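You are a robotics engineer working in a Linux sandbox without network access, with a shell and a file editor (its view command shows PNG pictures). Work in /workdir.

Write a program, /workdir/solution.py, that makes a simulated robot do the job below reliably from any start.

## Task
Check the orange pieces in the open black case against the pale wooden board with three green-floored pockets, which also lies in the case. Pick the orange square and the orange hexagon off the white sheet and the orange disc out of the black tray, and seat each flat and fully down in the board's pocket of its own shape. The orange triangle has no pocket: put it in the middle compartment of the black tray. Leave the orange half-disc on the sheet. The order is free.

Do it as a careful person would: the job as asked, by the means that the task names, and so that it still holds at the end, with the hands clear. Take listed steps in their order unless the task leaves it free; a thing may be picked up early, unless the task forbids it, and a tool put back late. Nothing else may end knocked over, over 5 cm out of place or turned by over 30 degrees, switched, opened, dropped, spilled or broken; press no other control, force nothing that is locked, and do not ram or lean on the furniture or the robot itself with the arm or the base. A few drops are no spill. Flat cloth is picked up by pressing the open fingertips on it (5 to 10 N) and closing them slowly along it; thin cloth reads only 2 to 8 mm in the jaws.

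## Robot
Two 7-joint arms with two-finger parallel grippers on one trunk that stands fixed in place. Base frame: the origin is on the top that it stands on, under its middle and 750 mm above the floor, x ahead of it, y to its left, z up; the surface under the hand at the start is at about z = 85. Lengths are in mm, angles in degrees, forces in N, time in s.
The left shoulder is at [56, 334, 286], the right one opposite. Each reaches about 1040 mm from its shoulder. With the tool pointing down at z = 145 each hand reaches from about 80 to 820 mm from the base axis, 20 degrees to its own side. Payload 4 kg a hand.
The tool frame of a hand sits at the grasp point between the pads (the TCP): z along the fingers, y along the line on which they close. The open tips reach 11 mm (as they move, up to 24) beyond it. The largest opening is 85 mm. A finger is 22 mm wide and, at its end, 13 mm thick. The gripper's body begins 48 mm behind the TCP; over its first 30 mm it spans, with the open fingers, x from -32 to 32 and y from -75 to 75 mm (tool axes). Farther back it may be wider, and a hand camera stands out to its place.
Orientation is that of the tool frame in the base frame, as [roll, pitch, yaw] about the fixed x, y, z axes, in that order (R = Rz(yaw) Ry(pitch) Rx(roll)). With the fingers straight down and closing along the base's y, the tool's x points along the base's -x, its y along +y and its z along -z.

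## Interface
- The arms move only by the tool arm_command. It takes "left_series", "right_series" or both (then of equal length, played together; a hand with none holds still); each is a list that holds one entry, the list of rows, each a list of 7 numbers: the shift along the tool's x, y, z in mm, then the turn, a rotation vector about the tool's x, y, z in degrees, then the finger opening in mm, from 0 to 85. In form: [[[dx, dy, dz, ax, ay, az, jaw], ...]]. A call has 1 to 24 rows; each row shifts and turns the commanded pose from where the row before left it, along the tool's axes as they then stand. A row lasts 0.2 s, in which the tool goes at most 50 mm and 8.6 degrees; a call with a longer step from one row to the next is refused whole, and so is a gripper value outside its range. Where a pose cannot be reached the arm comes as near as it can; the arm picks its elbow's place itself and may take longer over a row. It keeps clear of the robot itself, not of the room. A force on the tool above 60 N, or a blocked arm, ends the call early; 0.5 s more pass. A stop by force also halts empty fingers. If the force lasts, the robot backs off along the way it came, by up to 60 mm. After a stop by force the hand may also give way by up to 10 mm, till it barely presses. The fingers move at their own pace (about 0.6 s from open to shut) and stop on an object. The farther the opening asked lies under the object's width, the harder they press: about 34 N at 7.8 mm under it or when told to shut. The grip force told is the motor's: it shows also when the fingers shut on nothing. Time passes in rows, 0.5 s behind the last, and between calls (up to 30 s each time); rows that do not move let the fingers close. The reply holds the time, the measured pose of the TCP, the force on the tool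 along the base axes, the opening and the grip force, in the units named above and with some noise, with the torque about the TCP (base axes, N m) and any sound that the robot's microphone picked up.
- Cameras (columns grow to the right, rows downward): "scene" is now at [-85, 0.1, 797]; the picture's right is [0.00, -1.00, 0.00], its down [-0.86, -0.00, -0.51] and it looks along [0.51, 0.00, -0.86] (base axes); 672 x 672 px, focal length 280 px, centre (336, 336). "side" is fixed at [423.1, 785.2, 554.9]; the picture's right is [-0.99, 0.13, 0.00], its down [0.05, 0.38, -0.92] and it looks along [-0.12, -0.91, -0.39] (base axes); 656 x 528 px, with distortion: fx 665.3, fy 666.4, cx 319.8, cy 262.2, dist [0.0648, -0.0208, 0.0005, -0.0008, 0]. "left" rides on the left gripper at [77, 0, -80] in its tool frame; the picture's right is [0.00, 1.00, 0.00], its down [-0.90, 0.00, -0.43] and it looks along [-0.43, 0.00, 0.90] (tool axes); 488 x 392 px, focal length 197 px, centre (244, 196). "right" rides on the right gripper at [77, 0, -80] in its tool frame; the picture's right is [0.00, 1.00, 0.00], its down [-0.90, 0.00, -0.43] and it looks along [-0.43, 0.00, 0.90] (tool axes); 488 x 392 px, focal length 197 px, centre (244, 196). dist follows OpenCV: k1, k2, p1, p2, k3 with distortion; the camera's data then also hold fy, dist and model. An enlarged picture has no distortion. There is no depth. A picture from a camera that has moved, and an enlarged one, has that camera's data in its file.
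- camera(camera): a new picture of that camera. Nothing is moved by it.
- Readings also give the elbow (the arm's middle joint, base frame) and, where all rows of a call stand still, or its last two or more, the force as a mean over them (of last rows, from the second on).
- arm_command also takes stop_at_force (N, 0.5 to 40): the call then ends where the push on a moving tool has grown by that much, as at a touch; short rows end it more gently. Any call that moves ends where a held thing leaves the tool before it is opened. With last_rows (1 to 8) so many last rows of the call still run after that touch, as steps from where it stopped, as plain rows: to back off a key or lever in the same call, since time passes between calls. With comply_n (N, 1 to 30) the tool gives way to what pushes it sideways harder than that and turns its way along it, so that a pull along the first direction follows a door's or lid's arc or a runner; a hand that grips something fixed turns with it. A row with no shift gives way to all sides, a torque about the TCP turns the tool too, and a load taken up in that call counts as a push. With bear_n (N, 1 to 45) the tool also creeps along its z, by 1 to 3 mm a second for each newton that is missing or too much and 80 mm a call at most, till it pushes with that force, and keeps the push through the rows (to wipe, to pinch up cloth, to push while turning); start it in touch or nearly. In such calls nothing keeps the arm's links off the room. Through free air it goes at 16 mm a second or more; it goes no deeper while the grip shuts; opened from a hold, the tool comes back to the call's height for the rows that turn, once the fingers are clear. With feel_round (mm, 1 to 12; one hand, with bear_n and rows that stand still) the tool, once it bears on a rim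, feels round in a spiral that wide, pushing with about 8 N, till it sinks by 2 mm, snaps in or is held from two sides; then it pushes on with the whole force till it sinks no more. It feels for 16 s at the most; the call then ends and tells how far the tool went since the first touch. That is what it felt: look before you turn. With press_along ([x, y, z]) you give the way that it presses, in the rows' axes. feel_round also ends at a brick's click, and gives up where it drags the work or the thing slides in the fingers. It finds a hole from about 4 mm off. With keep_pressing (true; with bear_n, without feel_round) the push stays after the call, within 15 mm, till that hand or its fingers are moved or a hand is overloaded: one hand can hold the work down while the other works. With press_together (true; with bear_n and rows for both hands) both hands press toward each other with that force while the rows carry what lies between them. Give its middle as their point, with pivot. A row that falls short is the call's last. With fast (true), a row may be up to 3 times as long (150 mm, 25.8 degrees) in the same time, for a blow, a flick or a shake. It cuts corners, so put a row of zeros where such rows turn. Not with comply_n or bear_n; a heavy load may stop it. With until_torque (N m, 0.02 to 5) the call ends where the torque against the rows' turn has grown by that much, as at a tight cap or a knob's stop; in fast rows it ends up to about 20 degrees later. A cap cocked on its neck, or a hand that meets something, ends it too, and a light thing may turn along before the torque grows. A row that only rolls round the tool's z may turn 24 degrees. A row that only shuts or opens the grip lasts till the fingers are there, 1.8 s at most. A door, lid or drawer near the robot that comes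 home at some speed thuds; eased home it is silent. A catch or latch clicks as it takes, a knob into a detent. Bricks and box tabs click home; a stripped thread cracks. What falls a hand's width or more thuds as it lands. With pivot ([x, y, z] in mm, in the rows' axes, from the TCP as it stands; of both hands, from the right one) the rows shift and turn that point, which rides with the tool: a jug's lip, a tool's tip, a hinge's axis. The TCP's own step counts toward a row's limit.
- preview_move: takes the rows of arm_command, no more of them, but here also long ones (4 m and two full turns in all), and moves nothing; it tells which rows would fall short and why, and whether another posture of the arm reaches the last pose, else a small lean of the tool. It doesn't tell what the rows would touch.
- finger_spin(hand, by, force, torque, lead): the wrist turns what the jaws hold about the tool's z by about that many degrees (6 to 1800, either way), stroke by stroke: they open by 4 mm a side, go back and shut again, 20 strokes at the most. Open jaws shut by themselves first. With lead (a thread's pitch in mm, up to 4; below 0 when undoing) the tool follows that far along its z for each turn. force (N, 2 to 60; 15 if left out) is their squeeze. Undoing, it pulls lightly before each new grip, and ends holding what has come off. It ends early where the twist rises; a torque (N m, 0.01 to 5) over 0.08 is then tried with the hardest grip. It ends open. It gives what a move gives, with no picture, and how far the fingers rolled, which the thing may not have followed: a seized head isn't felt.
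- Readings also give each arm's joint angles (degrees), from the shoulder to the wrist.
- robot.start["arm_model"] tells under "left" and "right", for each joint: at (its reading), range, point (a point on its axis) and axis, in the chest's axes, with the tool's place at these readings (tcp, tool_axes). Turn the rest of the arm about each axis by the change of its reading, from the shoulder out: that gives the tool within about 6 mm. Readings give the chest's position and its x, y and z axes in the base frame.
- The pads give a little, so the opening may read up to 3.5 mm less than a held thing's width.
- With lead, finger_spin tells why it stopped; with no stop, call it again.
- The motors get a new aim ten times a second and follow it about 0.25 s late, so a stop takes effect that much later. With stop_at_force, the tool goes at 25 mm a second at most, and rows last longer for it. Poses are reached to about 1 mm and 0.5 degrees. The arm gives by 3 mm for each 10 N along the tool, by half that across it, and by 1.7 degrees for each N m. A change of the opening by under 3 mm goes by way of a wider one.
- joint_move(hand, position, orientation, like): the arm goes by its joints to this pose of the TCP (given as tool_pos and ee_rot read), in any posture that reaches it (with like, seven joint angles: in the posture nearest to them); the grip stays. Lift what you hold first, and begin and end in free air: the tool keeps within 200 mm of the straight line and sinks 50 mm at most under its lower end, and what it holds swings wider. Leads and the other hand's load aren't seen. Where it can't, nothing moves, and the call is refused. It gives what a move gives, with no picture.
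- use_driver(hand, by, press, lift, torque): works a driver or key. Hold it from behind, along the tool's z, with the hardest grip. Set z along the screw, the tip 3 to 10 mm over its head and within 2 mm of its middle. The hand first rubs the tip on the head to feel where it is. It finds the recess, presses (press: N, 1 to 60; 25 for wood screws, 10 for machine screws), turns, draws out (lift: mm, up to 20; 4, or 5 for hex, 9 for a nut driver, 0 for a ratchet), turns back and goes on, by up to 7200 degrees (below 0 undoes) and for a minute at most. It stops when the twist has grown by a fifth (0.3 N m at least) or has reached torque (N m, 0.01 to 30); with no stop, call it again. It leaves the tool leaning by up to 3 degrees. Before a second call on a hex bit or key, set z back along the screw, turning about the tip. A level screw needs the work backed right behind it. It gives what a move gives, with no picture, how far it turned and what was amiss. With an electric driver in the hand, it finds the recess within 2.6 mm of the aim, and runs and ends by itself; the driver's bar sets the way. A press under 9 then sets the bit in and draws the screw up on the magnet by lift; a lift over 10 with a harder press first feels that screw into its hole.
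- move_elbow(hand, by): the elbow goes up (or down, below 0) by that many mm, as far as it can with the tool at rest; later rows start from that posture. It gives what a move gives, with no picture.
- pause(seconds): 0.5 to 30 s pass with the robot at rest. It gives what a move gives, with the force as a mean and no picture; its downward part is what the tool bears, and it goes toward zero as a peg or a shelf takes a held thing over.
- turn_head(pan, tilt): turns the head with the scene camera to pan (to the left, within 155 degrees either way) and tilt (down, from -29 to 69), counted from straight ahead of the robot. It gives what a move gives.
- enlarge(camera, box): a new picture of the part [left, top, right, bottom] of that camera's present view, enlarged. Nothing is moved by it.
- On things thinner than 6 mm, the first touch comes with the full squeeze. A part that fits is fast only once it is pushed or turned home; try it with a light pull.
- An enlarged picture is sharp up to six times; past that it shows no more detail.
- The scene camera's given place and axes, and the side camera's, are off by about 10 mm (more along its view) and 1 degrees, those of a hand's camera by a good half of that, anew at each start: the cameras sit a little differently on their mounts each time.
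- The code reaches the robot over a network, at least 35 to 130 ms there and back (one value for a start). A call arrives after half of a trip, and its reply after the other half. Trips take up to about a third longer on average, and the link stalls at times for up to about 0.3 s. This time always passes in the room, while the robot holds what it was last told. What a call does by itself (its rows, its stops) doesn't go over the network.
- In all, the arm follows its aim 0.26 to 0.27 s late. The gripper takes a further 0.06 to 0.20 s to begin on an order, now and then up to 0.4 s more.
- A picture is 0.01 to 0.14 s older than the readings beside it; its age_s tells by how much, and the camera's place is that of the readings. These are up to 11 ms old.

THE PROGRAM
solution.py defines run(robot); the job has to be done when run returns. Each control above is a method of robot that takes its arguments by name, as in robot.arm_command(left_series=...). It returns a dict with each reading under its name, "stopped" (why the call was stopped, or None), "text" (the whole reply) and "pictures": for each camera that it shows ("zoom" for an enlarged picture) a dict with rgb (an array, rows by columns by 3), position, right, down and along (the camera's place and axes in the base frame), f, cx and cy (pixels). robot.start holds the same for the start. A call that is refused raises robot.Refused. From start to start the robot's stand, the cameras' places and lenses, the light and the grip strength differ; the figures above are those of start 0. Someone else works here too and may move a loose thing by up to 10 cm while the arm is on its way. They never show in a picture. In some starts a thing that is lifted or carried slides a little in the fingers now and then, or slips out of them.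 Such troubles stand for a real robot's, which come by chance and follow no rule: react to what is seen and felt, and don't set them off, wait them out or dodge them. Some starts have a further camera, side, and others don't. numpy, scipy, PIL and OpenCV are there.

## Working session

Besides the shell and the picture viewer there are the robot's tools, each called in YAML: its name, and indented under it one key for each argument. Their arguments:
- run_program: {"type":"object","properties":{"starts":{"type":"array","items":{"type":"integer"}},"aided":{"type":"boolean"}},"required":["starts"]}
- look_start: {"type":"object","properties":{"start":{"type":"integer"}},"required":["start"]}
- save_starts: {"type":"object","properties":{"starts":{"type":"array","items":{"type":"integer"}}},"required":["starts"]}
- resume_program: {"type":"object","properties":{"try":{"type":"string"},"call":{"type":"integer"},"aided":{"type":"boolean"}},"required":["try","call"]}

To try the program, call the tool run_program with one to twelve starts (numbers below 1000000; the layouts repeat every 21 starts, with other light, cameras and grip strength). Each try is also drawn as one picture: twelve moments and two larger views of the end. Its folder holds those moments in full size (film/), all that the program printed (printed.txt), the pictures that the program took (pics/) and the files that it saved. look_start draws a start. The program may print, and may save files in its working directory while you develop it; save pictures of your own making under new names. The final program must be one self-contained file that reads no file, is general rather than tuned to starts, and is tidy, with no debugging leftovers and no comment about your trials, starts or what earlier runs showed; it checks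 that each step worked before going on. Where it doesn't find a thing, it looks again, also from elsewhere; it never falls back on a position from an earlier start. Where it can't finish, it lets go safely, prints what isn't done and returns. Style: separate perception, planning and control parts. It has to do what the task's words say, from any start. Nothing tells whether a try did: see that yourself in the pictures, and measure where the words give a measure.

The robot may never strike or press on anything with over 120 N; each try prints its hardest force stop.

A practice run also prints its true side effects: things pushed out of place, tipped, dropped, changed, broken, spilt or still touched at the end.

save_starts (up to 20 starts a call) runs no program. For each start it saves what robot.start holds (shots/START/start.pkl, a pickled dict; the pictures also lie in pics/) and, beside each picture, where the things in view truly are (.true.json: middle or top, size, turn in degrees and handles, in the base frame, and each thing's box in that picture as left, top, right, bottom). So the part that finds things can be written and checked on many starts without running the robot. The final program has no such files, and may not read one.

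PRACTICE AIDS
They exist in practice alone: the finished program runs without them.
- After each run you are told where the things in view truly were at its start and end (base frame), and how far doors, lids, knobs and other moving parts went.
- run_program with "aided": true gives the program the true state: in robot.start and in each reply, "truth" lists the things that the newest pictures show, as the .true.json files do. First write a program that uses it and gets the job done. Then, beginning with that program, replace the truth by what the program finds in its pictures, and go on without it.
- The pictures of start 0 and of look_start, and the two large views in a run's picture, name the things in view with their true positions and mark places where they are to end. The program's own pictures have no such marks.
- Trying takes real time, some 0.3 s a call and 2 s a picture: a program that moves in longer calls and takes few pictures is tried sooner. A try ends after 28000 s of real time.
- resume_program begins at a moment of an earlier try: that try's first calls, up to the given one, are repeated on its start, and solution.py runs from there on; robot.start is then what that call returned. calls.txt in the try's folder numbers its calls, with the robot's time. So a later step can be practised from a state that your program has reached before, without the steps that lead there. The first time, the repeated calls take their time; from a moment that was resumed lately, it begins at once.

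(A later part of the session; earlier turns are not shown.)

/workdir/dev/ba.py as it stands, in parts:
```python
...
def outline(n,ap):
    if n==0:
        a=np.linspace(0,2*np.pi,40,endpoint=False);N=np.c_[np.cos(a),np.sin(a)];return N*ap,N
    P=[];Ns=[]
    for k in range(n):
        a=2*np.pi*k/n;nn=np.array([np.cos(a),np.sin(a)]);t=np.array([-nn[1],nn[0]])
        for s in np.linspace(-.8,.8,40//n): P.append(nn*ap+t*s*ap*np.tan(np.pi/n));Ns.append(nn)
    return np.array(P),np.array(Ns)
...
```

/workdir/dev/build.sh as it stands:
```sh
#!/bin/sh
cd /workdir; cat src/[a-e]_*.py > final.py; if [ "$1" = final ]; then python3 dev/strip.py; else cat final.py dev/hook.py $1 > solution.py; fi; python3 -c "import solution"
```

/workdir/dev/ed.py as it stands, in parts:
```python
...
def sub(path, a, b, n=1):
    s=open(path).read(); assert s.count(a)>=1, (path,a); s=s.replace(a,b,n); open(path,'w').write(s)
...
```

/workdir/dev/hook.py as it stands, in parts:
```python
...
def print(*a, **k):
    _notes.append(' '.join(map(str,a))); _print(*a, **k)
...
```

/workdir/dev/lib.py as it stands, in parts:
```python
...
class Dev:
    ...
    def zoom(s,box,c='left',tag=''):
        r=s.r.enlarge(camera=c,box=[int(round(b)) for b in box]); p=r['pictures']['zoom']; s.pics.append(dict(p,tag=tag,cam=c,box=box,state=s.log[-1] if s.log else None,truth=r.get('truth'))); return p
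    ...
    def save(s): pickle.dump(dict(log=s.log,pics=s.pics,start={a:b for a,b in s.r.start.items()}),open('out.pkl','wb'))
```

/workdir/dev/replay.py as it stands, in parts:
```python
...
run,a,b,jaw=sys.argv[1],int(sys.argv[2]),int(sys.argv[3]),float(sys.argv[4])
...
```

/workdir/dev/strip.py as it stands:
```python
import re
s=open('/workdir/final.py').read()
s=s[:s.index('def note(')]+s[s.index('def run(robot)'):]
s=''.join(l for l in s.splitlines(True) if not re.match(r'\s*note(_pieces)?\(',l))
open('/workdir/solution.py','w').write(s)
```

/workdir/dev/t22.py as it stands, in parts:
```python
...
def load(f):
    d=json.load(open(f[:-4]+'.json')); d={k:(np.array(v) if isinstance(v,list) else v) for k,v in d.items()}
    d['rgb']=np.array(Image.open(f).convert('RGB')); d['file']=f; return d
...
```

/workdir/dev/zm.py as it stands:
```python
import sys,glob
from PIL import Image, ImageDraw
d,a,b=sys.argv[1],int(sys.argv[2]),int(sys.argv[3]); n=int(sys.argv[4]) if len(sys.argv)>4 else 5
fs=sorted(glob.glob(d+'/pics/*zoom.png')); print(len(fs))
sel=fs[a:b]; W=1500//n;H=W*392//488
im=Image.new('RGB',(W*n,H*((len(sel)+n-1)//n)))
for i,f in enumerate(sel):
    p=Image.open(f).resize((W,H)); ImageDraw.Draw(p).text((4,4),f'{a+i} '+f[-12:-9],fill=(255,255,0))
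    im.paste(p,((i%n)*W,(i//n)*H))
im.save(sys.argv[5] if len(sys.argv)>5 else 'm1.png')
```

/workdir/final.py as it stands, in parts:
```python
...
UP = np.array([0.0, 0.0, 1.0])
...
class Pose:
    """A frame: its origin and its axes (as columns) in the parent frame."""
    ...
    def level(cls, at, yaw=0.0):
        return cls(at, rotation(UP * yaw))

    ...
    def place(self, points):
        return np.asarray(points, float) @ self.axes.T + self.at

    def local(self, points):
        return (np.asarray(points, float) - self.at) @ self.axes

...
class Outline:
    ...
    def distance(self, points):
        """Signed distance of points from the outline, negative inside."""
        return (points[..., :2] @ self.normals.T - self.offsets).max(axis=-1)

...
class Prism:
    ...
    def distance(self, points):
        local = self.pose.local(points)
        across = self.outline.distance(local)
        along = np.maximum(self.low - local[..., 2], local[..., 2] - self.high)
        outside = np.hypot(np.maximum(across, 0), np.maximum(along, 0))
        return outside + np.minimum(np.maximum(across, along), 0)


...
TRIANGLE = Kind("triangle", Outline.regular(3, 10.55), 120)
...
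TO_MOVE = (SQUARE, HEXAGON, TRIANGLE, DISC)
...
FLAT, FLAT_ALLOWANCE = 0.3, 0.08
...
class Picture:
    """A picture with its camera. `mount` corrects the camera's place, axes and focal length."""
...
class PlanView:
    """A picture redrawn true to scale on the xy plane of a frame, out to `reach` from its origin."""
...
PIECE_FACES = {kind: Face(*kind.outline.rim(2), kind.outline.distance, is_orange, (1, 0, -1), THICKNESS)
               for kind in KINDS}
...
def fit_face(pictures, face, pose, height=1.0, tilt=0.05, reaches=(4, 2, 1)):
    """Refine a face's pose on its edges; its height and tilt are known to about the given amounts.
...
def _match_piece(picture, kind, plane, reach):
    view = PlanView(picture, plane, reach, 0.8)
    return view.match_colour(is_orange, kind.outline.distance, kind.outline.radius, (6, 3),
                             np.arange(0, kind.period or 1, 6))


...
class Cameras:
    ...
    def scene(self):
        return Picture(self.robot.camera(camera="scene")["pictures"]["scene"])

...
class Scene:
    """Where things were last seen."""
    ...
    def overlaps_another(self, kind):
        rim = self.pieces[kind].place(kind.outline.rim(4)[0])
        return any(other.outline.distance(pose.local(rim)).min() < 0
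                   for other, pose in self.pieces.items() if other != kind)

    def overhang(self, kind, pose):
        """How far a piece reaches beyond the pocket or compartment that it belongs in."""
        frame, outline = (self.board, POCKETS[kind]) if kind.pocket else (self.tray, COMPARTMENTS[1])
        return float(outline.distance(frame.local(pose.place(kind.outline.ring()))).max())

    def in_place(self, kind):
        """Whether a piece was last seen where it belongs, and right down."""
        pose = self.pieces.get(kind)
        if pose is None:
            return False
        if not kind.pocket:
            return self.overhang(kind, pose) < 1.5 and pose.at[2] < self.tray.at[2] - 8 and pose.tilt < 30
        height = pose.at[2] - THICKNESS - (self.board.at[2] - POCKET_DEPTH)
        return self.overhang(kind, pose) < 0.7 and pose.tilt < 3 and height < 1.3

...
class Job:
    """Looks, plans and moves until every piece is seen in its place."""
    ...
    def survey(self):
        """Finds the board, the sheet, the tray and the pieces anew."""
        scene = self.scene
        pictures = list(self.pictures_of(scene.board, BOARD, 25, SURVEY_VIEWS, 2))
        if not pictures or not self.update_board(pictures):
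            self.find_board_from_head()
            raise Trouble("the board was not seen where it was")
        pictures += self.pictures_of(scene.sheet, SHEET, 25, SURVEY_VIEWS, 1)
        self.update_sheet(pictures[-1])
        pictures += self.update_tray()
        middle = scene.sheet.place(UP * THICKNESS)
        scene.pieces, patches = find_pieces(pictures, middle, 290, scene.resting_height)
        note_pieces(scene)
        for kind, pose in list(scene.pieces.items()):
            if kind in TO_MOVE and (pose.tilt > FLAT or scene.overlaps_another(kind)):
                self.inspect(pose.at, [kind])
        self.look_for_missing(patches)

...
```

View /workdir/m1.png

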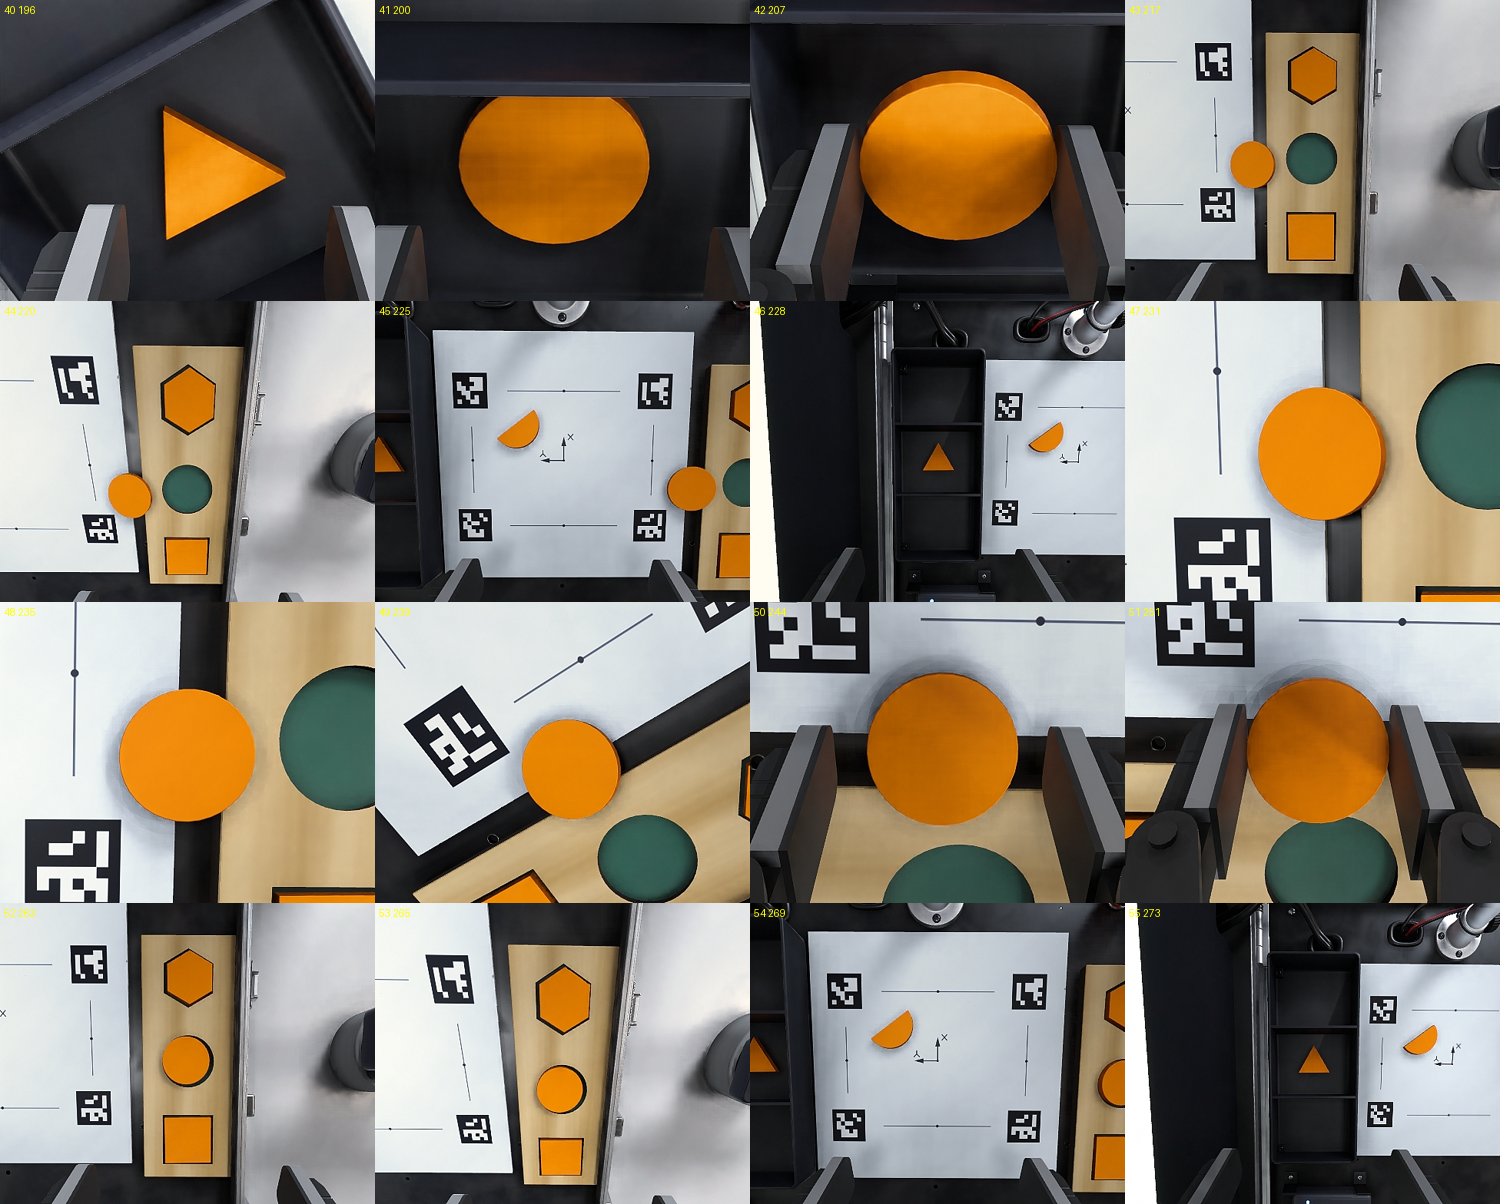

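```bash
cd /workdir && python - <<'E'
from PIL import Image
import glob
fs=sorted(glob.glob('runs/024_start80/pics/*zoom.png'))
a=Image.open(fs[52]); b=Image.open(fs[53]); print(a.size)
W,H=a.size
im=Image.new('RGB',(1400,700))
im.paste(a.crop((int(W*.40),int(H*.40),int(W*.60),int(H*.40+W*.2))).resize((700,700),Image.LANCZOS),(0,0))
im.paste(b.crop((int(W*.40),int(H*.5),int(W*.60),int(H*.5+W*.2))).resize((700,700),Image.LANCZOS),(700,0))
im.save('m1.png')
E
cat dev/replay.py; cat dev/ed.py
```

```text
(488, 392)
"""usage: replay.py run first last jaw -> solution.py that repeats the calls first..last with another jaw value"""
import sys,pickle
run,a,b,jaw=sys.argv[1],int(sys.argv[2]),int(sys.argv[3]),float(sys.argv[4])
d=pickle.load(open(f'/workdir/runs/{run}/out.pkl','rb'))
calls=[]
for l in d['log'][a-1:b]:
    kw=dict(l['kw'])
    if 'left_series' in kw: kw['left_series']=[[r[:6]+[jaw] for r in kw['left_series'][0]]]
    calls.append((l['call'],kw,l.get('time')))
open('/workdir/solution.py','w').write(f'''
calls={calls!r}
def run(robot):
    for name,kw,t in calls:
        r=getattr(robot,name)(**kw)
        if 'left_tool_pos' in r:
            print(name,t,r['time'],r['left_tool_pos'],r['left_finger_gap'],r['left_gripper_force'],(r['stopped'] or '')[:60])
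            if r['stopped']: break
    robot.pause(seconds=1)
    robot.camera(camera='left')
''')
A,B,C,D,J=['/workdir/src/'+x for x in ('a_geometry.py','b_perception.py','c_planning.py','d_control.py','e_job.py')]
def sub(path, a, b, n=1):
    s=open(path).read(); assert s.count(a)>=1, (path,a); s=s.replace(a,b,n); open(path,'w').write(s)
def between(path, a, b, new):
    s=open(path).read(); i=s.index(a); j=s.index(b,i+1) if b else len(s); open(path,'w').write(s[:i]+new+s[j:])
```

View /workdir/m1.png

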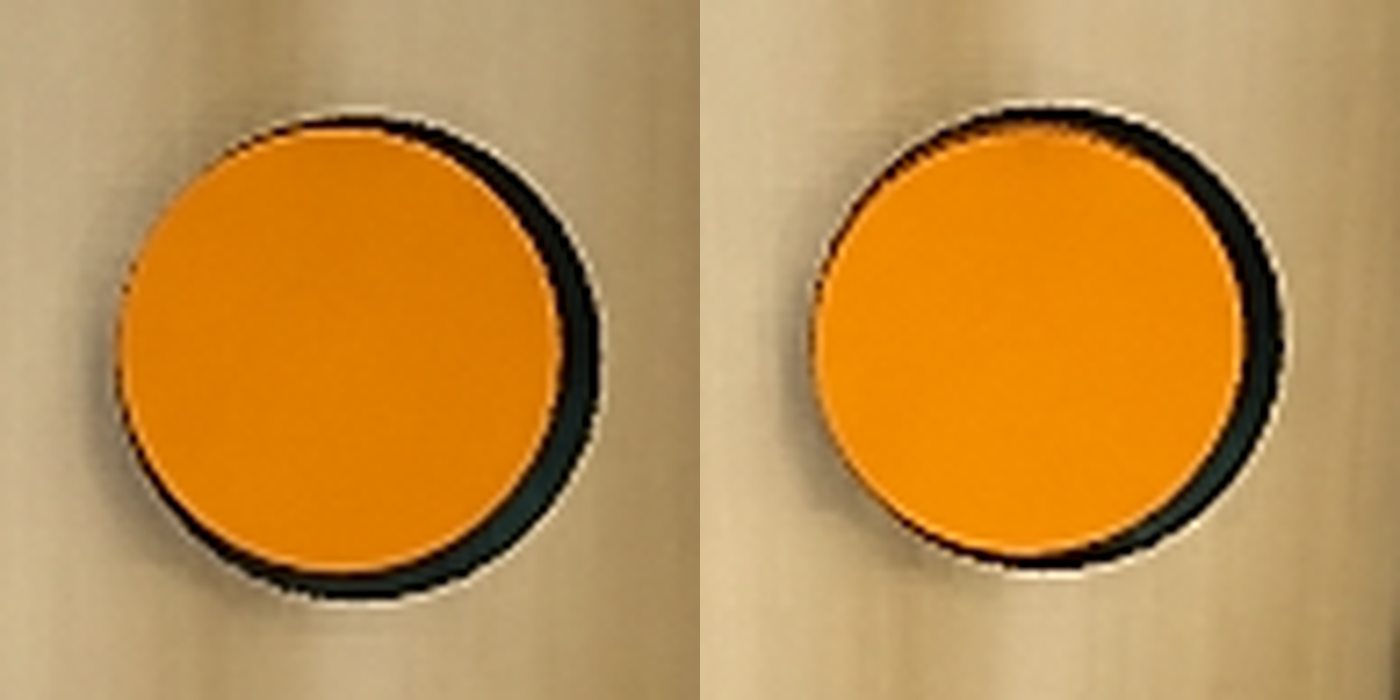

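```bash
cd /workdir && cp -r src dev/src_v5 && tail -32 runs/023_start61/notes.txt; grep -h "down " runs/023_*/notes.txt | awk '{print $NF}' | sort -n | tr '\n' ' '
```

```text
182/45     look disc [228.9  18.8  95.3] 86.34 5.33 1.0
Looking again: the disc did not settle in its place.
190/47  board [228.8  20.   94.1] 0.03 0.73
194/48  sheet [399.3  -0.1  87.5] 0.21 1.0
197/49  tray [567.3   1.3 116.4] 0.55
197/49    triangle [569.6   0.8  92.4] 1.13 0.0 True
197/49    hexagon [228.4 -49.4  95.4] 0.08 0.0 True
197/49    disc [230.   18.   96.9] -2.84 4.8 False
197/49    square [227.2  89.2  95.4] 91.16 0.01 True
197/49    half-disc [437.3 -23.9  92.3] 127.02 0.0 False
205/52  inspected [230.   18.   96.9] 3 ['disc']
205/52    disc [230.   18.   97.6] -29.94 4.95 False
205/52  GRASP disc 315.55 0 0 10 15.49
212/53     look disc [229.3  18.8  96.2] -30.81 5.86 1.0
212/53     floor 94.12 94.45 [-0.3 -0.1  1.3]
212/53     gap 41.0 41.04 39.04 4.9 [-0.2, 0.5, 2.2] [-0.7  1.2 -0.2]
218/54     look disc [230.1  19.4 111.4] -29.29 6.19 1.0
220/55     look disc [228.7  19.5 108.2] -14.93 1.65 0.95
221/56  board [228.6  20.2  94.1] 0.06 0.61
227/57     look disc [227.9  19.8  97.4] -15.23 1.94 0.97
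227/57     down True [0.9 0.4 2.3] -1.07
230/58     look disc [229.   19.2  95.1] -35.75 0.1 1.0
237/60  board [228.8  19.9  94.1] 0.06 0.88
241/61  sheet [399.4   0.2  87.6] 0.22 0.99
244/62  tray [568.    1.3 116.4] 0.55
244/62    triangle [569.8   0.6  92.4] 0.9 0.0 True
244/62    hexagon [228.4 -49.4  95.4] 0.22 0.0 True
244/62    disc [229.1  19.   95.4] -2.18 0.0 True
244/62    square [227.2  89.2  95.3] 1.04 0.0 True
244/62    half-disc [437.5 -23.6  92.3] 127.06 0.0 False
Done: all four pieces are in place, and the half-disc is on the sheet.
cpu 49 time 406.9 calls 245 pics 63
-17.42 -15.99 -15.96 -15.11 -15.09 -14.96 -14.78 -14.72 -14.32 -14.21 -14.04 -1.81 -1.71 -1.68 -1.58 -1.56 -1.56 -1.5 -1.48 -1.47 -1.36 -1.3 -1.25 -1.21 -1.21 -1.18 -1.16 -1.14 -1.13 -1.12 -1.1 -1.08 -1.08 -1.07 -0.94 -0.9 -0.88 -0.78 -0.77 -0.69 -0.67 -0.66 -0.63 -0.54 -0.51 -0.5 -0.38 
```

```bash
cd /workdir && cat > dev/t40.py <<'E'
import sys,glob,re,numpy as np
sys.path.insert(0,'/workdir')
import final as S
out=[]
for d in sorted(glob.glob('runs/01[6-9]_*')+glob.glob('runs/023_*')):
    try: L=open(d+'/notes.txt').read().splitlines()
    except Exception: continue
    board=None; last={}
    for l in L:
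        m=re.search(r' board \[(.*?)\] (\S+)',l)
        if m: board=S.Pose.level(list(map(float,m[1].split())),float(m[2]))
        m=re.search(r'\d\s+(square|disc|hexagon) \[(.*?)\] (\S+) (\S+) True',l)
        if m:
            k=[k for k in S.KINDS if k.name==m[1]][0]
            p=S.Pose.level(list(map(float,m[2].split())),float(m[3]))
            last[k.name]=(round(S.Scene(None,board).overhang(k,p),2),float(m[4]))
    out.append((d,last)); 
for n in ('square','disc','hexagon'):
    print(n,np.sort([l[n][0] for d,l in out if n in l]))
for d,l in out:
    for n,v in l.items():
        if v[0]>-0.35 or v[1]>0.3: print(d,n,v)
E
python dev/t40.py
```

```text
square [-1.84 -1.84 -1.83 -1.73 -1.73 -1.62 -1.6  -1.6  -1.58 -1.56 -1.55 -1.51
 -1.49 -1.49 -1.45 -1.43 -1.43 -1.43 -1.43 -1.4  -1.39 -1.39 -1.31 -1.3
 -1.27 -1.24 -1.21 -1.17 -1.14 -1.13 -1.11 -1.1  -1.04 -0.97 -0.96 -0.85
 -0.7  -0.56 -0.45 -0.43 -0.31 -0.07]
disc [-1.77 -1.73 -1.59 -1.56 -1.46 -1.43 -1.37 -1.36 -1.32 -1.29 -1.28 -1.1
 -1.08 -1.07 -1.06 -1.03 -0.98 -0.94 -0.92 -0.9  -0.88 -0.79 -0.69 -0.69
 -0.68 -0.65 -0.65 -0.62 -0.61 -0.6  -0.57 -0.56 -0.56 -0.52 -0.35 -0.31
 -0.16 -0.16 -0.07 -0.06  0.07]
hexagon [-1.49 -1.44 -1.37 -1.36 -1.36 -1.34 -1.31 -1.31 -1.24 -1.22 -1.2  -1.19
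 -1.17 -1.14 -1.14 -1.11 -1.1  -1.05 -1.05 -0.97 -0.97 -0.97 -0.96 -0.93
 -0.93 -0.93 -0.9  -0.9  -0.83 -0.82 -0.8  -0.8  -0.79 -0.63 -0.63 -0.53
 -0.49 -0.47 -0.04  0.07  0.16  0.18]
runs/017_start32 disc (0.07, 0.0)
runs/017_start33 hexagon (0.18, 0.0)
runs/017_start35 disc (-0.16, 0.0)
runs/017_start40 disc (-0.06, 0.0)
runs/017_start40 hexagon (0.16, 0.0)
runs/018_start46 disc (-0.16, 0.0)
runs/018_start46 square (-0.31, 0.01)
runs/018_start50 hexagon (-0.04, 0.0)
runs/018_start52 disc (-0.31, 0.0)
runs/018_start55 hexagon (0.07, 0.0)
runs/019_start57 disc (-0.07, 0.0)
runs/023_start61 square (-0.07, 0.0)
```

```bash
cd /workdir && python dev/zm.py runs/024_start75 13 53 8
```

```text
56
```

View /workdir/m1.png

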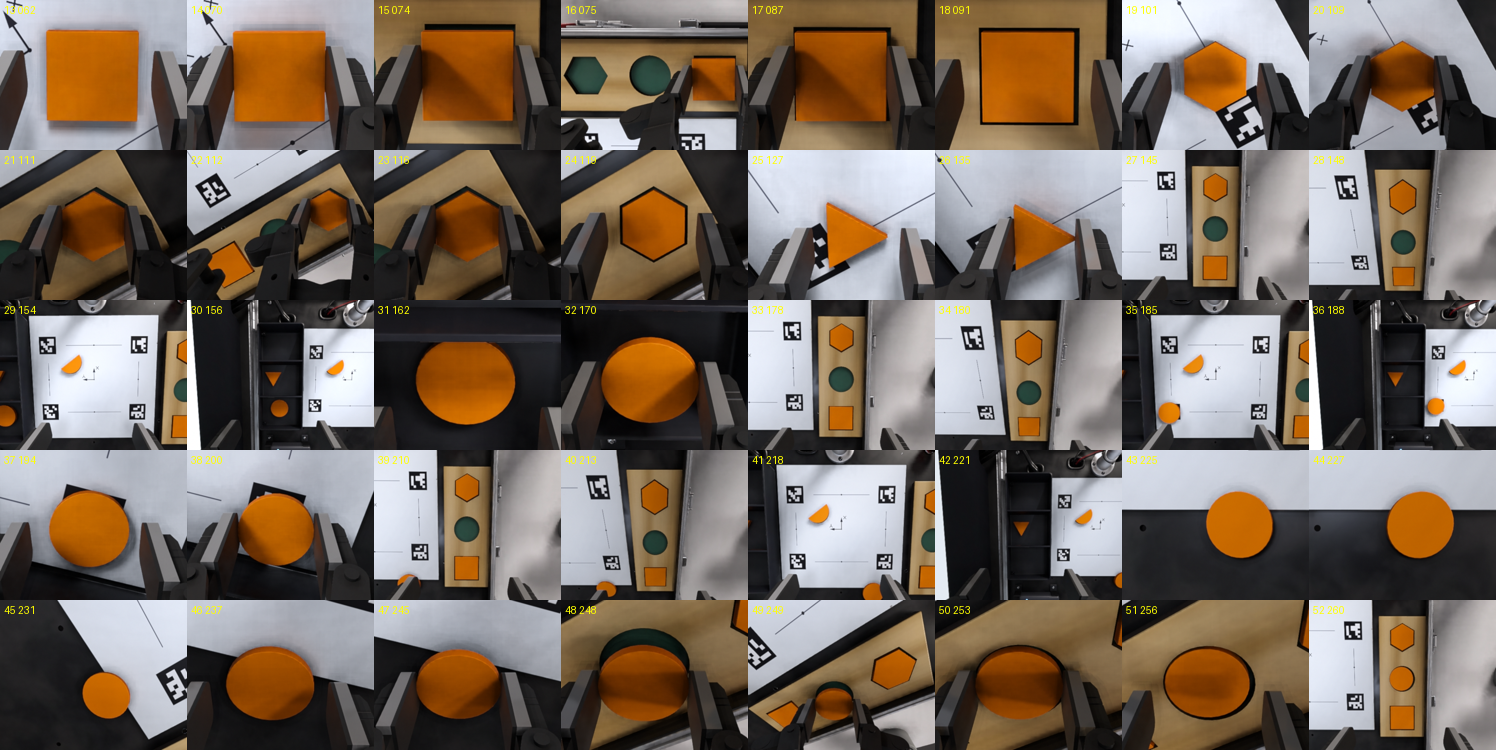

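```bash
cd /workdir && python - <<'E'
import sys; sys.path.insert(0,'dev')
from ed import *
sub(C,'''    def in_place(self, kind):
''','''    def in_doubt(self, kind):
        """Whether a piece leans, or may rest on another piece or on the rim of its pocket."""
        pose = self.pieces[kind]
        at_rim = bool(kind.pocket) and -1 < self.overhang(kind, pose) < 3
        return pose.tilt > FLAT or at_rim or self.overlaps_another(kind)

    def in_place(self, kind):
''')
sub(J,'''            if kind in TO_MOVE and (pose.tilt > FLAT or scene.overlaps_another(kind)):
''','''            if kind in TO_MOVE and scene.in_doubt(kind):
''')
E
sh dev/build.sh; cat dev/slips.py; python dev/slips.py 016 017 018 019 023 | grep -i "tri"
```

```text
import sys,pickle,re,glob,numpy as np
for d in sorted(sum([glob.glob(f'/workdir/runs/{p}_*') for p in sys.argv[1:]],[])):
    try: log=pickle.load(open(d+'/out.pkl','rb'))['log']
    except Exception: continue
    notes=open(d+'/notes.txt').read().split('\n')
    ev=[i for i,l in enumerate(log) if 'held thing left' in (l.get('stopped') or '') and 'squeeze' not in l['tag']]
    ns=[i for i,l in enumerate(notes) if 'held thing left' in l]
    sheet=[l for l in notes if 'sheet [' in l][1]; S=np.array([float(v) for v in re.search(r'\[(.*?)\]',sheet)[1].split()])
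    for i,n in zip(ev,ns):
        g=[l for l in notes[:n] if 'GRASP' in l][-1].split(); kind=g[2]
        prev=[l for l in log[:i] if 'left_tool_pos' in l][-1]; l=log[i]
        after=next((x for x in notes[n:] if f'  {kind} [' in x),'')
        m=re.search(r'\[(.*?)\] (\S+) (\S+)',after)
        land=(np.array([float(v) for v in m[1].split()])-S).round().astype(int).tolist()+[m[2],m[3]] if m else None
        f=lambda p:(np.array(p)-S).round().astype(int).tolist()
        print(d[-11:],kind,g[3],g[4],'F',prev['left_gripper_force'],'from',f(prev['left_tool_pos']),'stop',f(l['left_tool_pos']),re.search(r'row \d+',l['stopped'])[0],'of',len(l['kw']['left_series'][0]),'landed',land)
017_start39 triangle 180.19 -10 F 36.7 from [91, 49, 38] stop [92, 50, 58] row 4 of 18 landed [85, 38, 5, '79.32', '0.0']
017_start41 triangle 240.14 -10 F 39.9 from [57, 65, 26] stop [57, 65, 38] row 5 of 5 landed [51, 62, 3, '113.35', '0.21']
018_start53 triangle 239.72 -10 F 20.9 from [62, 62, 38] stop [102, 40, 62] row 8 of 14 landed [55, 27, 5, '71.65', '0.0']
019_start44 triangle 240.02 -10 F 20.1 from [57, 64, 35] stop [160, 8, 60] row 11 of 15 landed [183, -3, 5, '65.96', '0.0']
019_start59 triangle 240.12 -10 F 37.1 from [99, 121, 62] stop [123, 76, 58] row 8 of 17 landed [60, 58, 5, '61.38', '0.0']
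023_start67 triangle 240.07 -10 F 4.9 from [78, 35, 36] stop [157, 6, 62] row 10 of 13 landed [162, -3, 5, '116.48', '0.0']
023_start71 triangle 239.95 -10 F 6.6 from [78, 35, 34] stop [119, 20, 60] row 8 of 13 landed [98, 4, 9, '-5.31', '87.46']
```

resume_program:
  try: "024_start80"
  call: 236

```text
start 80: the program ran to its end; ended at 393 s after 0 calls; force stops 0; side effects: none; picture: runs/025_start80/film.png
truly, at the start (base frame, mm): triangle piece middle [460.0, 55.0, 91.0], turned -90.0 degrees; sorting tray middle compartment top [568.0, 2.0, 88.0], turned -90.0 degrees; square piece middle [381.0, 25.0, 91.0], turned -123.0 degrees; shape board square pocket top [229.0, 90.0, 91.0], turned -90.0 degrees; disc piece middle [571.0, 69.0, 92.0], turned -90.0 degrees; shape board disc pocket top [229.0, 20.0, 91.0], turned -90.0 degrees; hexagon piece middle [349.0, -60.0, 91.0], turned -90.0 degrees; shape board hexagon pocket top [229.0, -50.0, 91.0], turned -90.0 degrees; dimmer knob middle [439.0, -177.0, 377.0], turned to 180.0 degrees (shut 0.0, open 270.0); light dimmer middle [422.0, -173.0, 377.0], turned to 0.0 degrees (shut 0.0, open 50.0); focus ring middle [400.0, 0.0, 526.0], turned to 0.0 degrees (shut -60.0, open 60.0); black thumb screw middle [378.0, -149.0, 104.0], turned to -0.0 degrees (shut 0.0, open 180.0); semicircle piece middle [437.0, -24.0, 91.0], turned 37.0 degrees; black sorting tray middle [568.0, 2.0, 101.0], turned -90.0 degrees; white sheet middle [399.0, 0.0, 87.0], turned -90.0 degrees; stop button rim middle [239.0, -146.0, 104.0], turned to -0.0 degrees (shut 0.0, open 50.0)
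truly, at the end (base frame, mm): triangle piece middle [566.0, -3.0, 92.0], turned -89.0 degrees; sorting tray middle compartment top [568.0, 2.0, 88.0], turned -90.0 degrees; square piece middle [228.0, 91.0, 94.0], turned 179.0 degrees; shape board square pocket top [229.0, 90.0, 91.0], turned -90.0 degrees; disc piece middle [286.0, 27.0, 94.0], turned -98.0 degrees; shape board disc pocket top [229.0, 20.0, 91.0], turned -90.0 degrees; hexagon piece middle [228.0, -50.0, 94.0], turned -90.0 degrees; shape board hexagon pocket top [229.0, -50.0, 91.0], turned -90.0 degrees; dimmer knob middle [439.0, -177.0, 377.0], turned to 180.0 degrees (shut 0.0, open 270.0); light dimmer middle [422.0, -173.0, 377.0], turned to 0.0 degrees (shut 0.0, open 50.0); ribbon cable middle [428.0, 280.0, 92.0], turned to 0.0 degrees (shut -70.0, open 70.0); barrel plug middle [374.0, 272.0, 91.0], turned -93.0 degrees; white sheet middle [399.0, 0.0, 87.0], turned -90.0 degrees; black supply lead middle [390.0, 326.0, 111.0]; ribbon cable middle [421.0, 336.0, 119.0], turned to 0.0 degrees (shut -70.0, open 70.0); ribbon cable middle [436.0, 326.0, 107.0], turned to -0.0 degrees (shut -70.0, open 70.0)
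truly, parts that move: dimmer knob turns from 0 (shut) to 270 (open) degrees: 180 at the start, 180 to 180 on the way, 180 at the end; light dimmer turns from 0 (shut) to 50 (open) degrees: 0 at the start, 0 to 0 on the way, 0 at the end; focus ring turns from -60 (shut) to 60 (open) degrees: 0 at the start, 0 to 0 on the way, 0 at the end; black thumb screw turns from 0 (shut) to 180 (open) degrees: -0 at the start, -0 to -0 on the way, -0 at the end; stop button rim turns from 0 (shut) to 50 (open) degrees: -0 at the start, -0 to -0 on the way, -0 at the end; ribbon cable turns from -70 (shut) to 70 (open) degrees: 0 at the start, 0 to 0 on the way, 0 at the end; ribbon cable turns from -70 (shut) to 70 (open) degrees: 0 at the start, 0 to 0 on the way, 0 at the end; ribbon cable turns from -70 (shut) to 70 (open) degrees: -0 at the start, -0 to -0 on the way, -0 at the end
Traceback (most recent call last):
  File "solution.py", line 1975, in run
    try: _run(rec)
         ~~~~^^^^^
  File "solution.py", line 1937, in run
    job = Job(robot)
  File "solution.py", line 1541, in __init__
    self.cameras = Cameras(robot, self.hand.pose)
                   ~~~~~~~^^^^^^^^^^^^^^^^^^^^^^^
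  File "solution.py", line 701, in __init__
    self.whole = Picture(robot.start["pictures"]["left"])
                         ~~~~~~~~~~~~~~~~~~~~~~~^^^^^^^^
KeyError: 'left'
cpu 0 time 393.3 calls 0 pics 0
```

```bash
cd /workdir && ls dev; cat > dev/t41.py <<'E'
import sys,glob,re,pickle,numpy as np,cv2
sys.path.insert(0,'/workdir')
import final as S
from PIL import Image
tiles=[]
for d in sorted(glob.glob('runs/023_*')):
    D=pickle.load(open(d+'/out.pkl','rb')); L=open(d+'/notes.txt').read().splitlines()
    l=[x for x in L if 'look triangle' in x][0]
    k=int(l.split()[0].split('/')[1]); m=re.search(r'\[(.*?)\] (\S+)',l)
    shot=D['pics'][k]; p=S.Picture(shot)
    at=np.array(list(map(float,m[1].split())))
    pose,_=S._match_piece(p,S.TRIANGLE,S.Pose(at),25)
    pose,sup=S.fit_face([p],S.PIECE_FACES[S.TRIANGLE],pose,2,2,(4,2,1))
    yaw=pose.yaw; pose=pose@S.Pose.level((0,0,0),round((90-yaw)/120)*120)
    v=S.PlanView(p,pose,22,0.15)
    pts=pose.local(v.points); mask=(S.TRIANGLE.outline.distance(pts)<-1.2).astype(np.float32)
    g=np.log(v.rgb[...,0]+v.rgb[...,1]+1)
    bl=lambda s:cv2.GaussianBlur(g*mask,(0,0),s)/(cv2.GaussianBlur(mask,(0,0),s)+1e-6)
    hp=(bl(2.5)-bl(14))*mask
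    tiles.append(hp); print(d,round(sup,2),round(yaw),hp[mask>0].std().round(4))
T=np.array(tiles); M=T.reshape(len(T),-1); print(np.corrcoef(M).round(1))
tiles+= [T.mean(0)*2]
tiles+= [T[0]*0]*(15-len(tiles))
im=np.vstack([np.hstack(tiles[i:i+5]) for i in (0,5,10)])
Image.fromarray(np.clip(128+im*12000,0,255).astype(np.uint8)).save('m1.png')
E
python dev/t41.py
```

```text
ba.py
build.sh
cmd.py
e1.py
e2.py
e3.py
e4.py
e5.py
e6.py
ed.py
final_v3.py
hook.py
kin.py
kin0.py
ld.py
lg.py
lib.py
lid.py
mont.py
replay.py
scen1.py
scen2.py
scen3.py
servo.py
slips.py
src_v1
src_v2
src_v3
src_v4
src_v5
stress.py
stress_body.py
stress_head.py
strip.py
t1.py
t10.py
t11.py
t12.py
t13.py
t14.py
t15.py
t16.py
t17.py
t18.py
t19.py
t2.py
t20.py
t21.py
t22.py
t23.py
t24.py
t25.py
t26.py
t27.py
t28.py
t29.py
t3.py
t30.py
t31.py
t32.py
t33.py
t4.py
t40.py
t5.py
t6.py
t7.py
t8.py
t9.py
zm.py
runs/023_start61 1.0 90 0.0092
runs/023_start62 1.0 90 0.0144
runs/023_start63 1.0 90 0.0062
runs/023_start64 1.0 90 0.0135
runs/023_start65 1.0 91 0.0103
runs/023_start66 1.0 91 0.0126
runs/023_start67 1.0 90 0.0128
runs/023_start68 0.96 90 0.0142
runs/023_start69 0.0 0 0.3173
runs/023_start70 1.0 90 0.0132
runs/023_start71 1.0 91 0.014
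runs/023_start72 1.0 89 0.0123
[[ 1.   0.3  0.3  0.2  0.1  0.2  0.3  0.3  0.   0.2  0.2  0.3]
 [ 0.3  1.   0.5  0.5  0.4  0.5  0.4  0.5  0.   0.6  0.2  0.4]
 [ 0.3  0.5  1.   0.3  0.3  0.3  0.3  0.4  0.   0.3  0.1  0.3]
 [ 0.2  0.5  0.3  1.   0.5  0.5  0.5  0.4  0.   0.5  0.4  0.5]
 [ 0.1  0.4  0.3  0.5  1.   0.5  0.4  0.4  0.1  0.4  0.3  0.6]
 [ 0.2  0.5  0.3  0.5  0.5  1.   0.5  0.4  0.1  0.6  0.5  0.6]
 [ 0.3  0.4  0.3  0.5  0.4  0.5  1.   0.4  0.   0.3  0.7  0.5]
 [ 0.3  0.5  0.4  0.4  0.4  0.4  0.4  1.   0.2  0.6  0.3  0.4]
 [ 0.   0.   0.   0.   0.1  0.1  0.   0.2  1.   0.1 -0.1  0.2]
 [ 0.2  0.6  0.3  0.5  0.4  0.6  0.3  0.6  0.1  1.   0.3  0.6]
 [ 0.2  0.2  0.1  0.4  0.3  0.5  0.7  0.3 -0.1  0.3  1.   0.5]
 [ 0.3  0.4  0.3  0.5  0.6  0.6  0.5  0.4  0.2  0.6  0.5  1. ]]
```

View /workdir/m1.png

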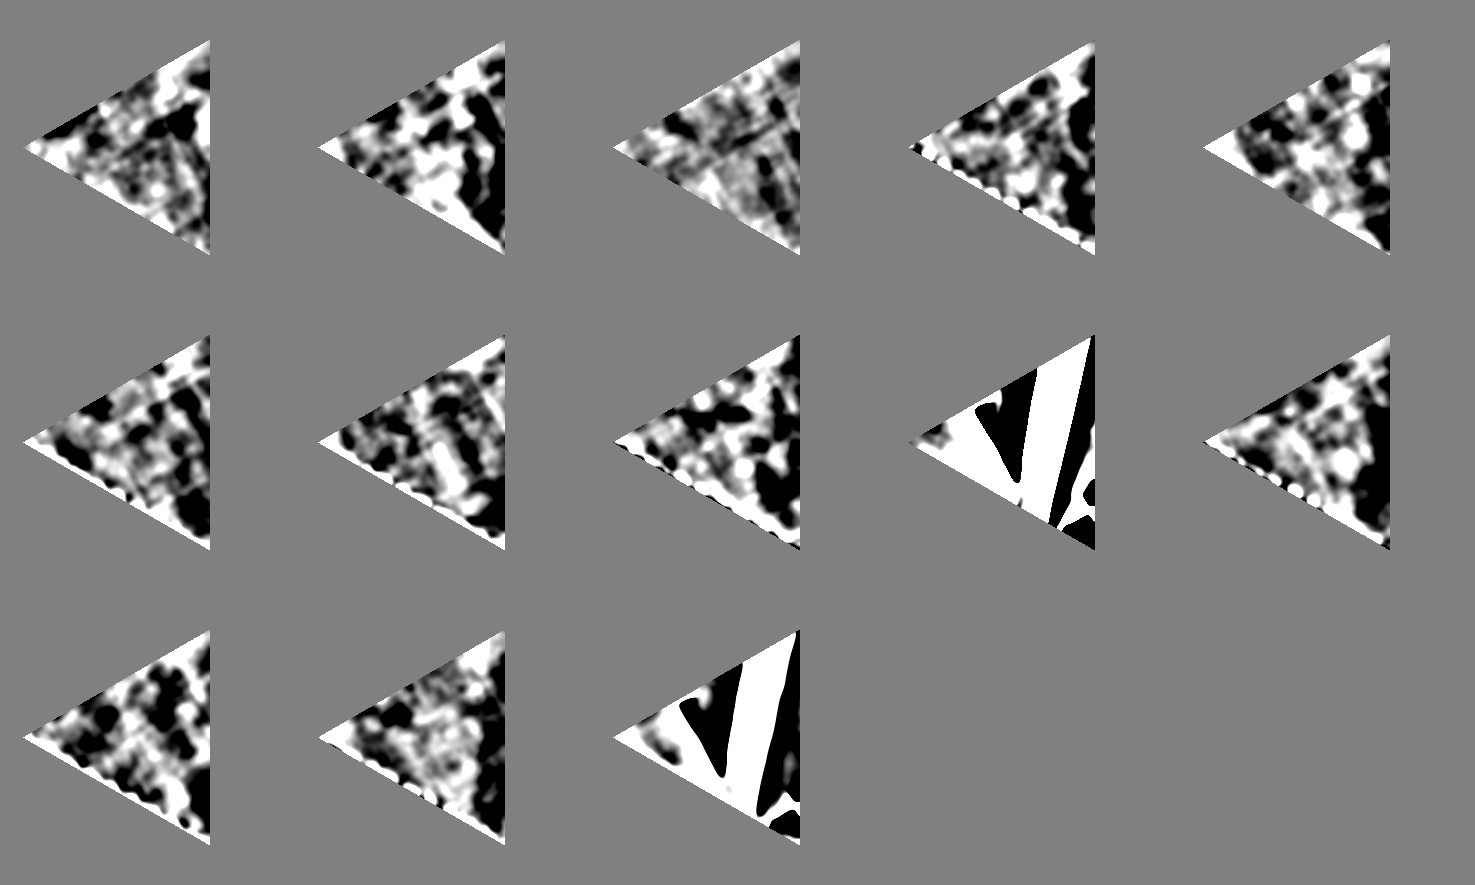

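```bash
cd /workdir && for d in runs/023_*; do awk -v d=${d#runs/023_} '/GRASP/{k=$3;h=$4;l=$5} / gap /{printf "%s %s h%.0f l%s gap %s w %s jaw %s F %s | ", d,k,h,l,$3,$4,$5,$6} END{print ""}' $d/notes.txt; done | tr '|' '\n' | grep -E "tri|squ" | sort -k2,2 -s; cat dev/scen3.py | head -60
```

```text
start61 square h237 l-20 gap 41.3 w 41.0 jaw 39.0 F 6.3 
 start61 square h201 l-25 gap 41.8 w 40.95 jaw 38.95 F 6.4 
start62 square h237 l-20 gap 41.5 w 41.0 jaw 39.0 F 8.8 
start63 square h237 l-20 gap 41.7 w 41.0 jaw 39.0 F 7.3 
start64 square h237 l-20 gap 41.6 w 41.0 jaw 39.0 F 6.2 
start65 square h237 l-20 gap 41.5 w 41.0 jaw 39.0 F 4.4 
start66 square h237 l-20 gap 41.4 w 41.0 jaw 39.0 F 6.5 
start67 square h237 l-20 gap 41.9 w 41.0 jaw 39.0 F 5.2 
start68 square h237 l-20 gap 41.6 w 41.0 jaw 39.0 F 5.2 
start69 square h237 l-20 gap 41.6 w 41.0 jaw 39.0 F 3.2 
start70 square h237 l-20 gap 41.4 w 41.0 jaw 39.0 F 6.6 
 start70 square h193 l0 gap 41.8 w 41.0 jaw 39.0 F 7.4 
start71 square h333 l-10 gap 41.4 w 41.0 jaw 39.0 F 11.0 
start72 square h237 l-20 gap 41.5 w 41.0 jaw 39.0 F 5.6 
 start61 triangle h240 l-10 gap 31.4 w 31.65 jaw 29.65 F 5.6 
 start62 triangle h240 l-10 gap 32.0 w 31.65 jaw 29.65 F 9.2 
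 start63 triangle h240 l-10 gap 32.0 w 31.65 jaw 29.65 F 4.5 
 start64 triangle h240 l-10 gap 32.2 w 31.65 jaw 29.65 F 6.1 
 start65 triangle h240 l-10 gap 32.0 w 31.65 jaw 29.65 F 6.6 
 start66 triangle h240 l-10 gap 32.1 w 31.65 jaw 29.65 F 6.3 
 start67 triangle h240 l-10 gap 31.9 w 31.65 jaw 29.65 F 4.7 
 start68 triangle h240 l-10 gap 32.1 w 31.65 jaw 29.65 F 6.0 
 start69 triangle h305 l-10 gap 32.1 w 31.65 jaw 29.65 F 3.3 
 start70 triangle h240 l-10 gap 31.8 w 31.65 jaw 29.65 F 7.0 
 start71 triangle h240 l-10 gap 31.9 w 31.65 jaw 29.65 F 6.3 
 start71 triangle h176 l-10 gap 32.4 w 31.65 jaw 29.65 F 6.9 
 start72 triangle h240 l-10 gap 31.9 w 31.65 jaw 29.65 F 6.2 
_SCEN={
 3:{'square':[('board',56,60,8)],'hexagon':[('board',48,-60,8)],'triangle':[('tray',-42,20,6)],'disc':[('tray',-12,66,6)]},
 4:{'square':[('board',48,-5,8)],'triangle':[('tray',-20,42,6)],'disc':[('tray',-33,62,6)]},
 7:{'hexagon':[('board',54,-50,8)],'triangle':[('tray',-52,12,6)],'disc':[('tray',-52,80,6)]},
 8:{'triangle':[('tray',-38,15,6)],'disc':[('tray',-28,100,6),('tray',-40,120,6)]},
}
```

```bash
cd /workdir && cat > dev/x1.py <<'E'

# ---- practice only: stop after the triangle's first carry
class _Stop(Exception): pass
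_move = Job.move
def _m(self, kind):
    if kind is not TRIANGLE: return _move(self, kind)
    try: _move(self, kind); _print('TRI placed')
    except Trouble as t:
        if not self.load: raise
        _print('TRI', str(t)[26:45], 'hand', self.scene.tray.local(self.hand.pose.place(UP*21)).round(), [n for n in _notes if ' gap ' in n][-1][:60])
    self.robot.pause(seconds=1)
    raise _Stop
Job.move = _m
_run0 = _run
def _run(r):
    try: _run0(r)
    except _Stop: pass
E
sh dev/build.sh dev/x1.py
```

```text
(no output)
```

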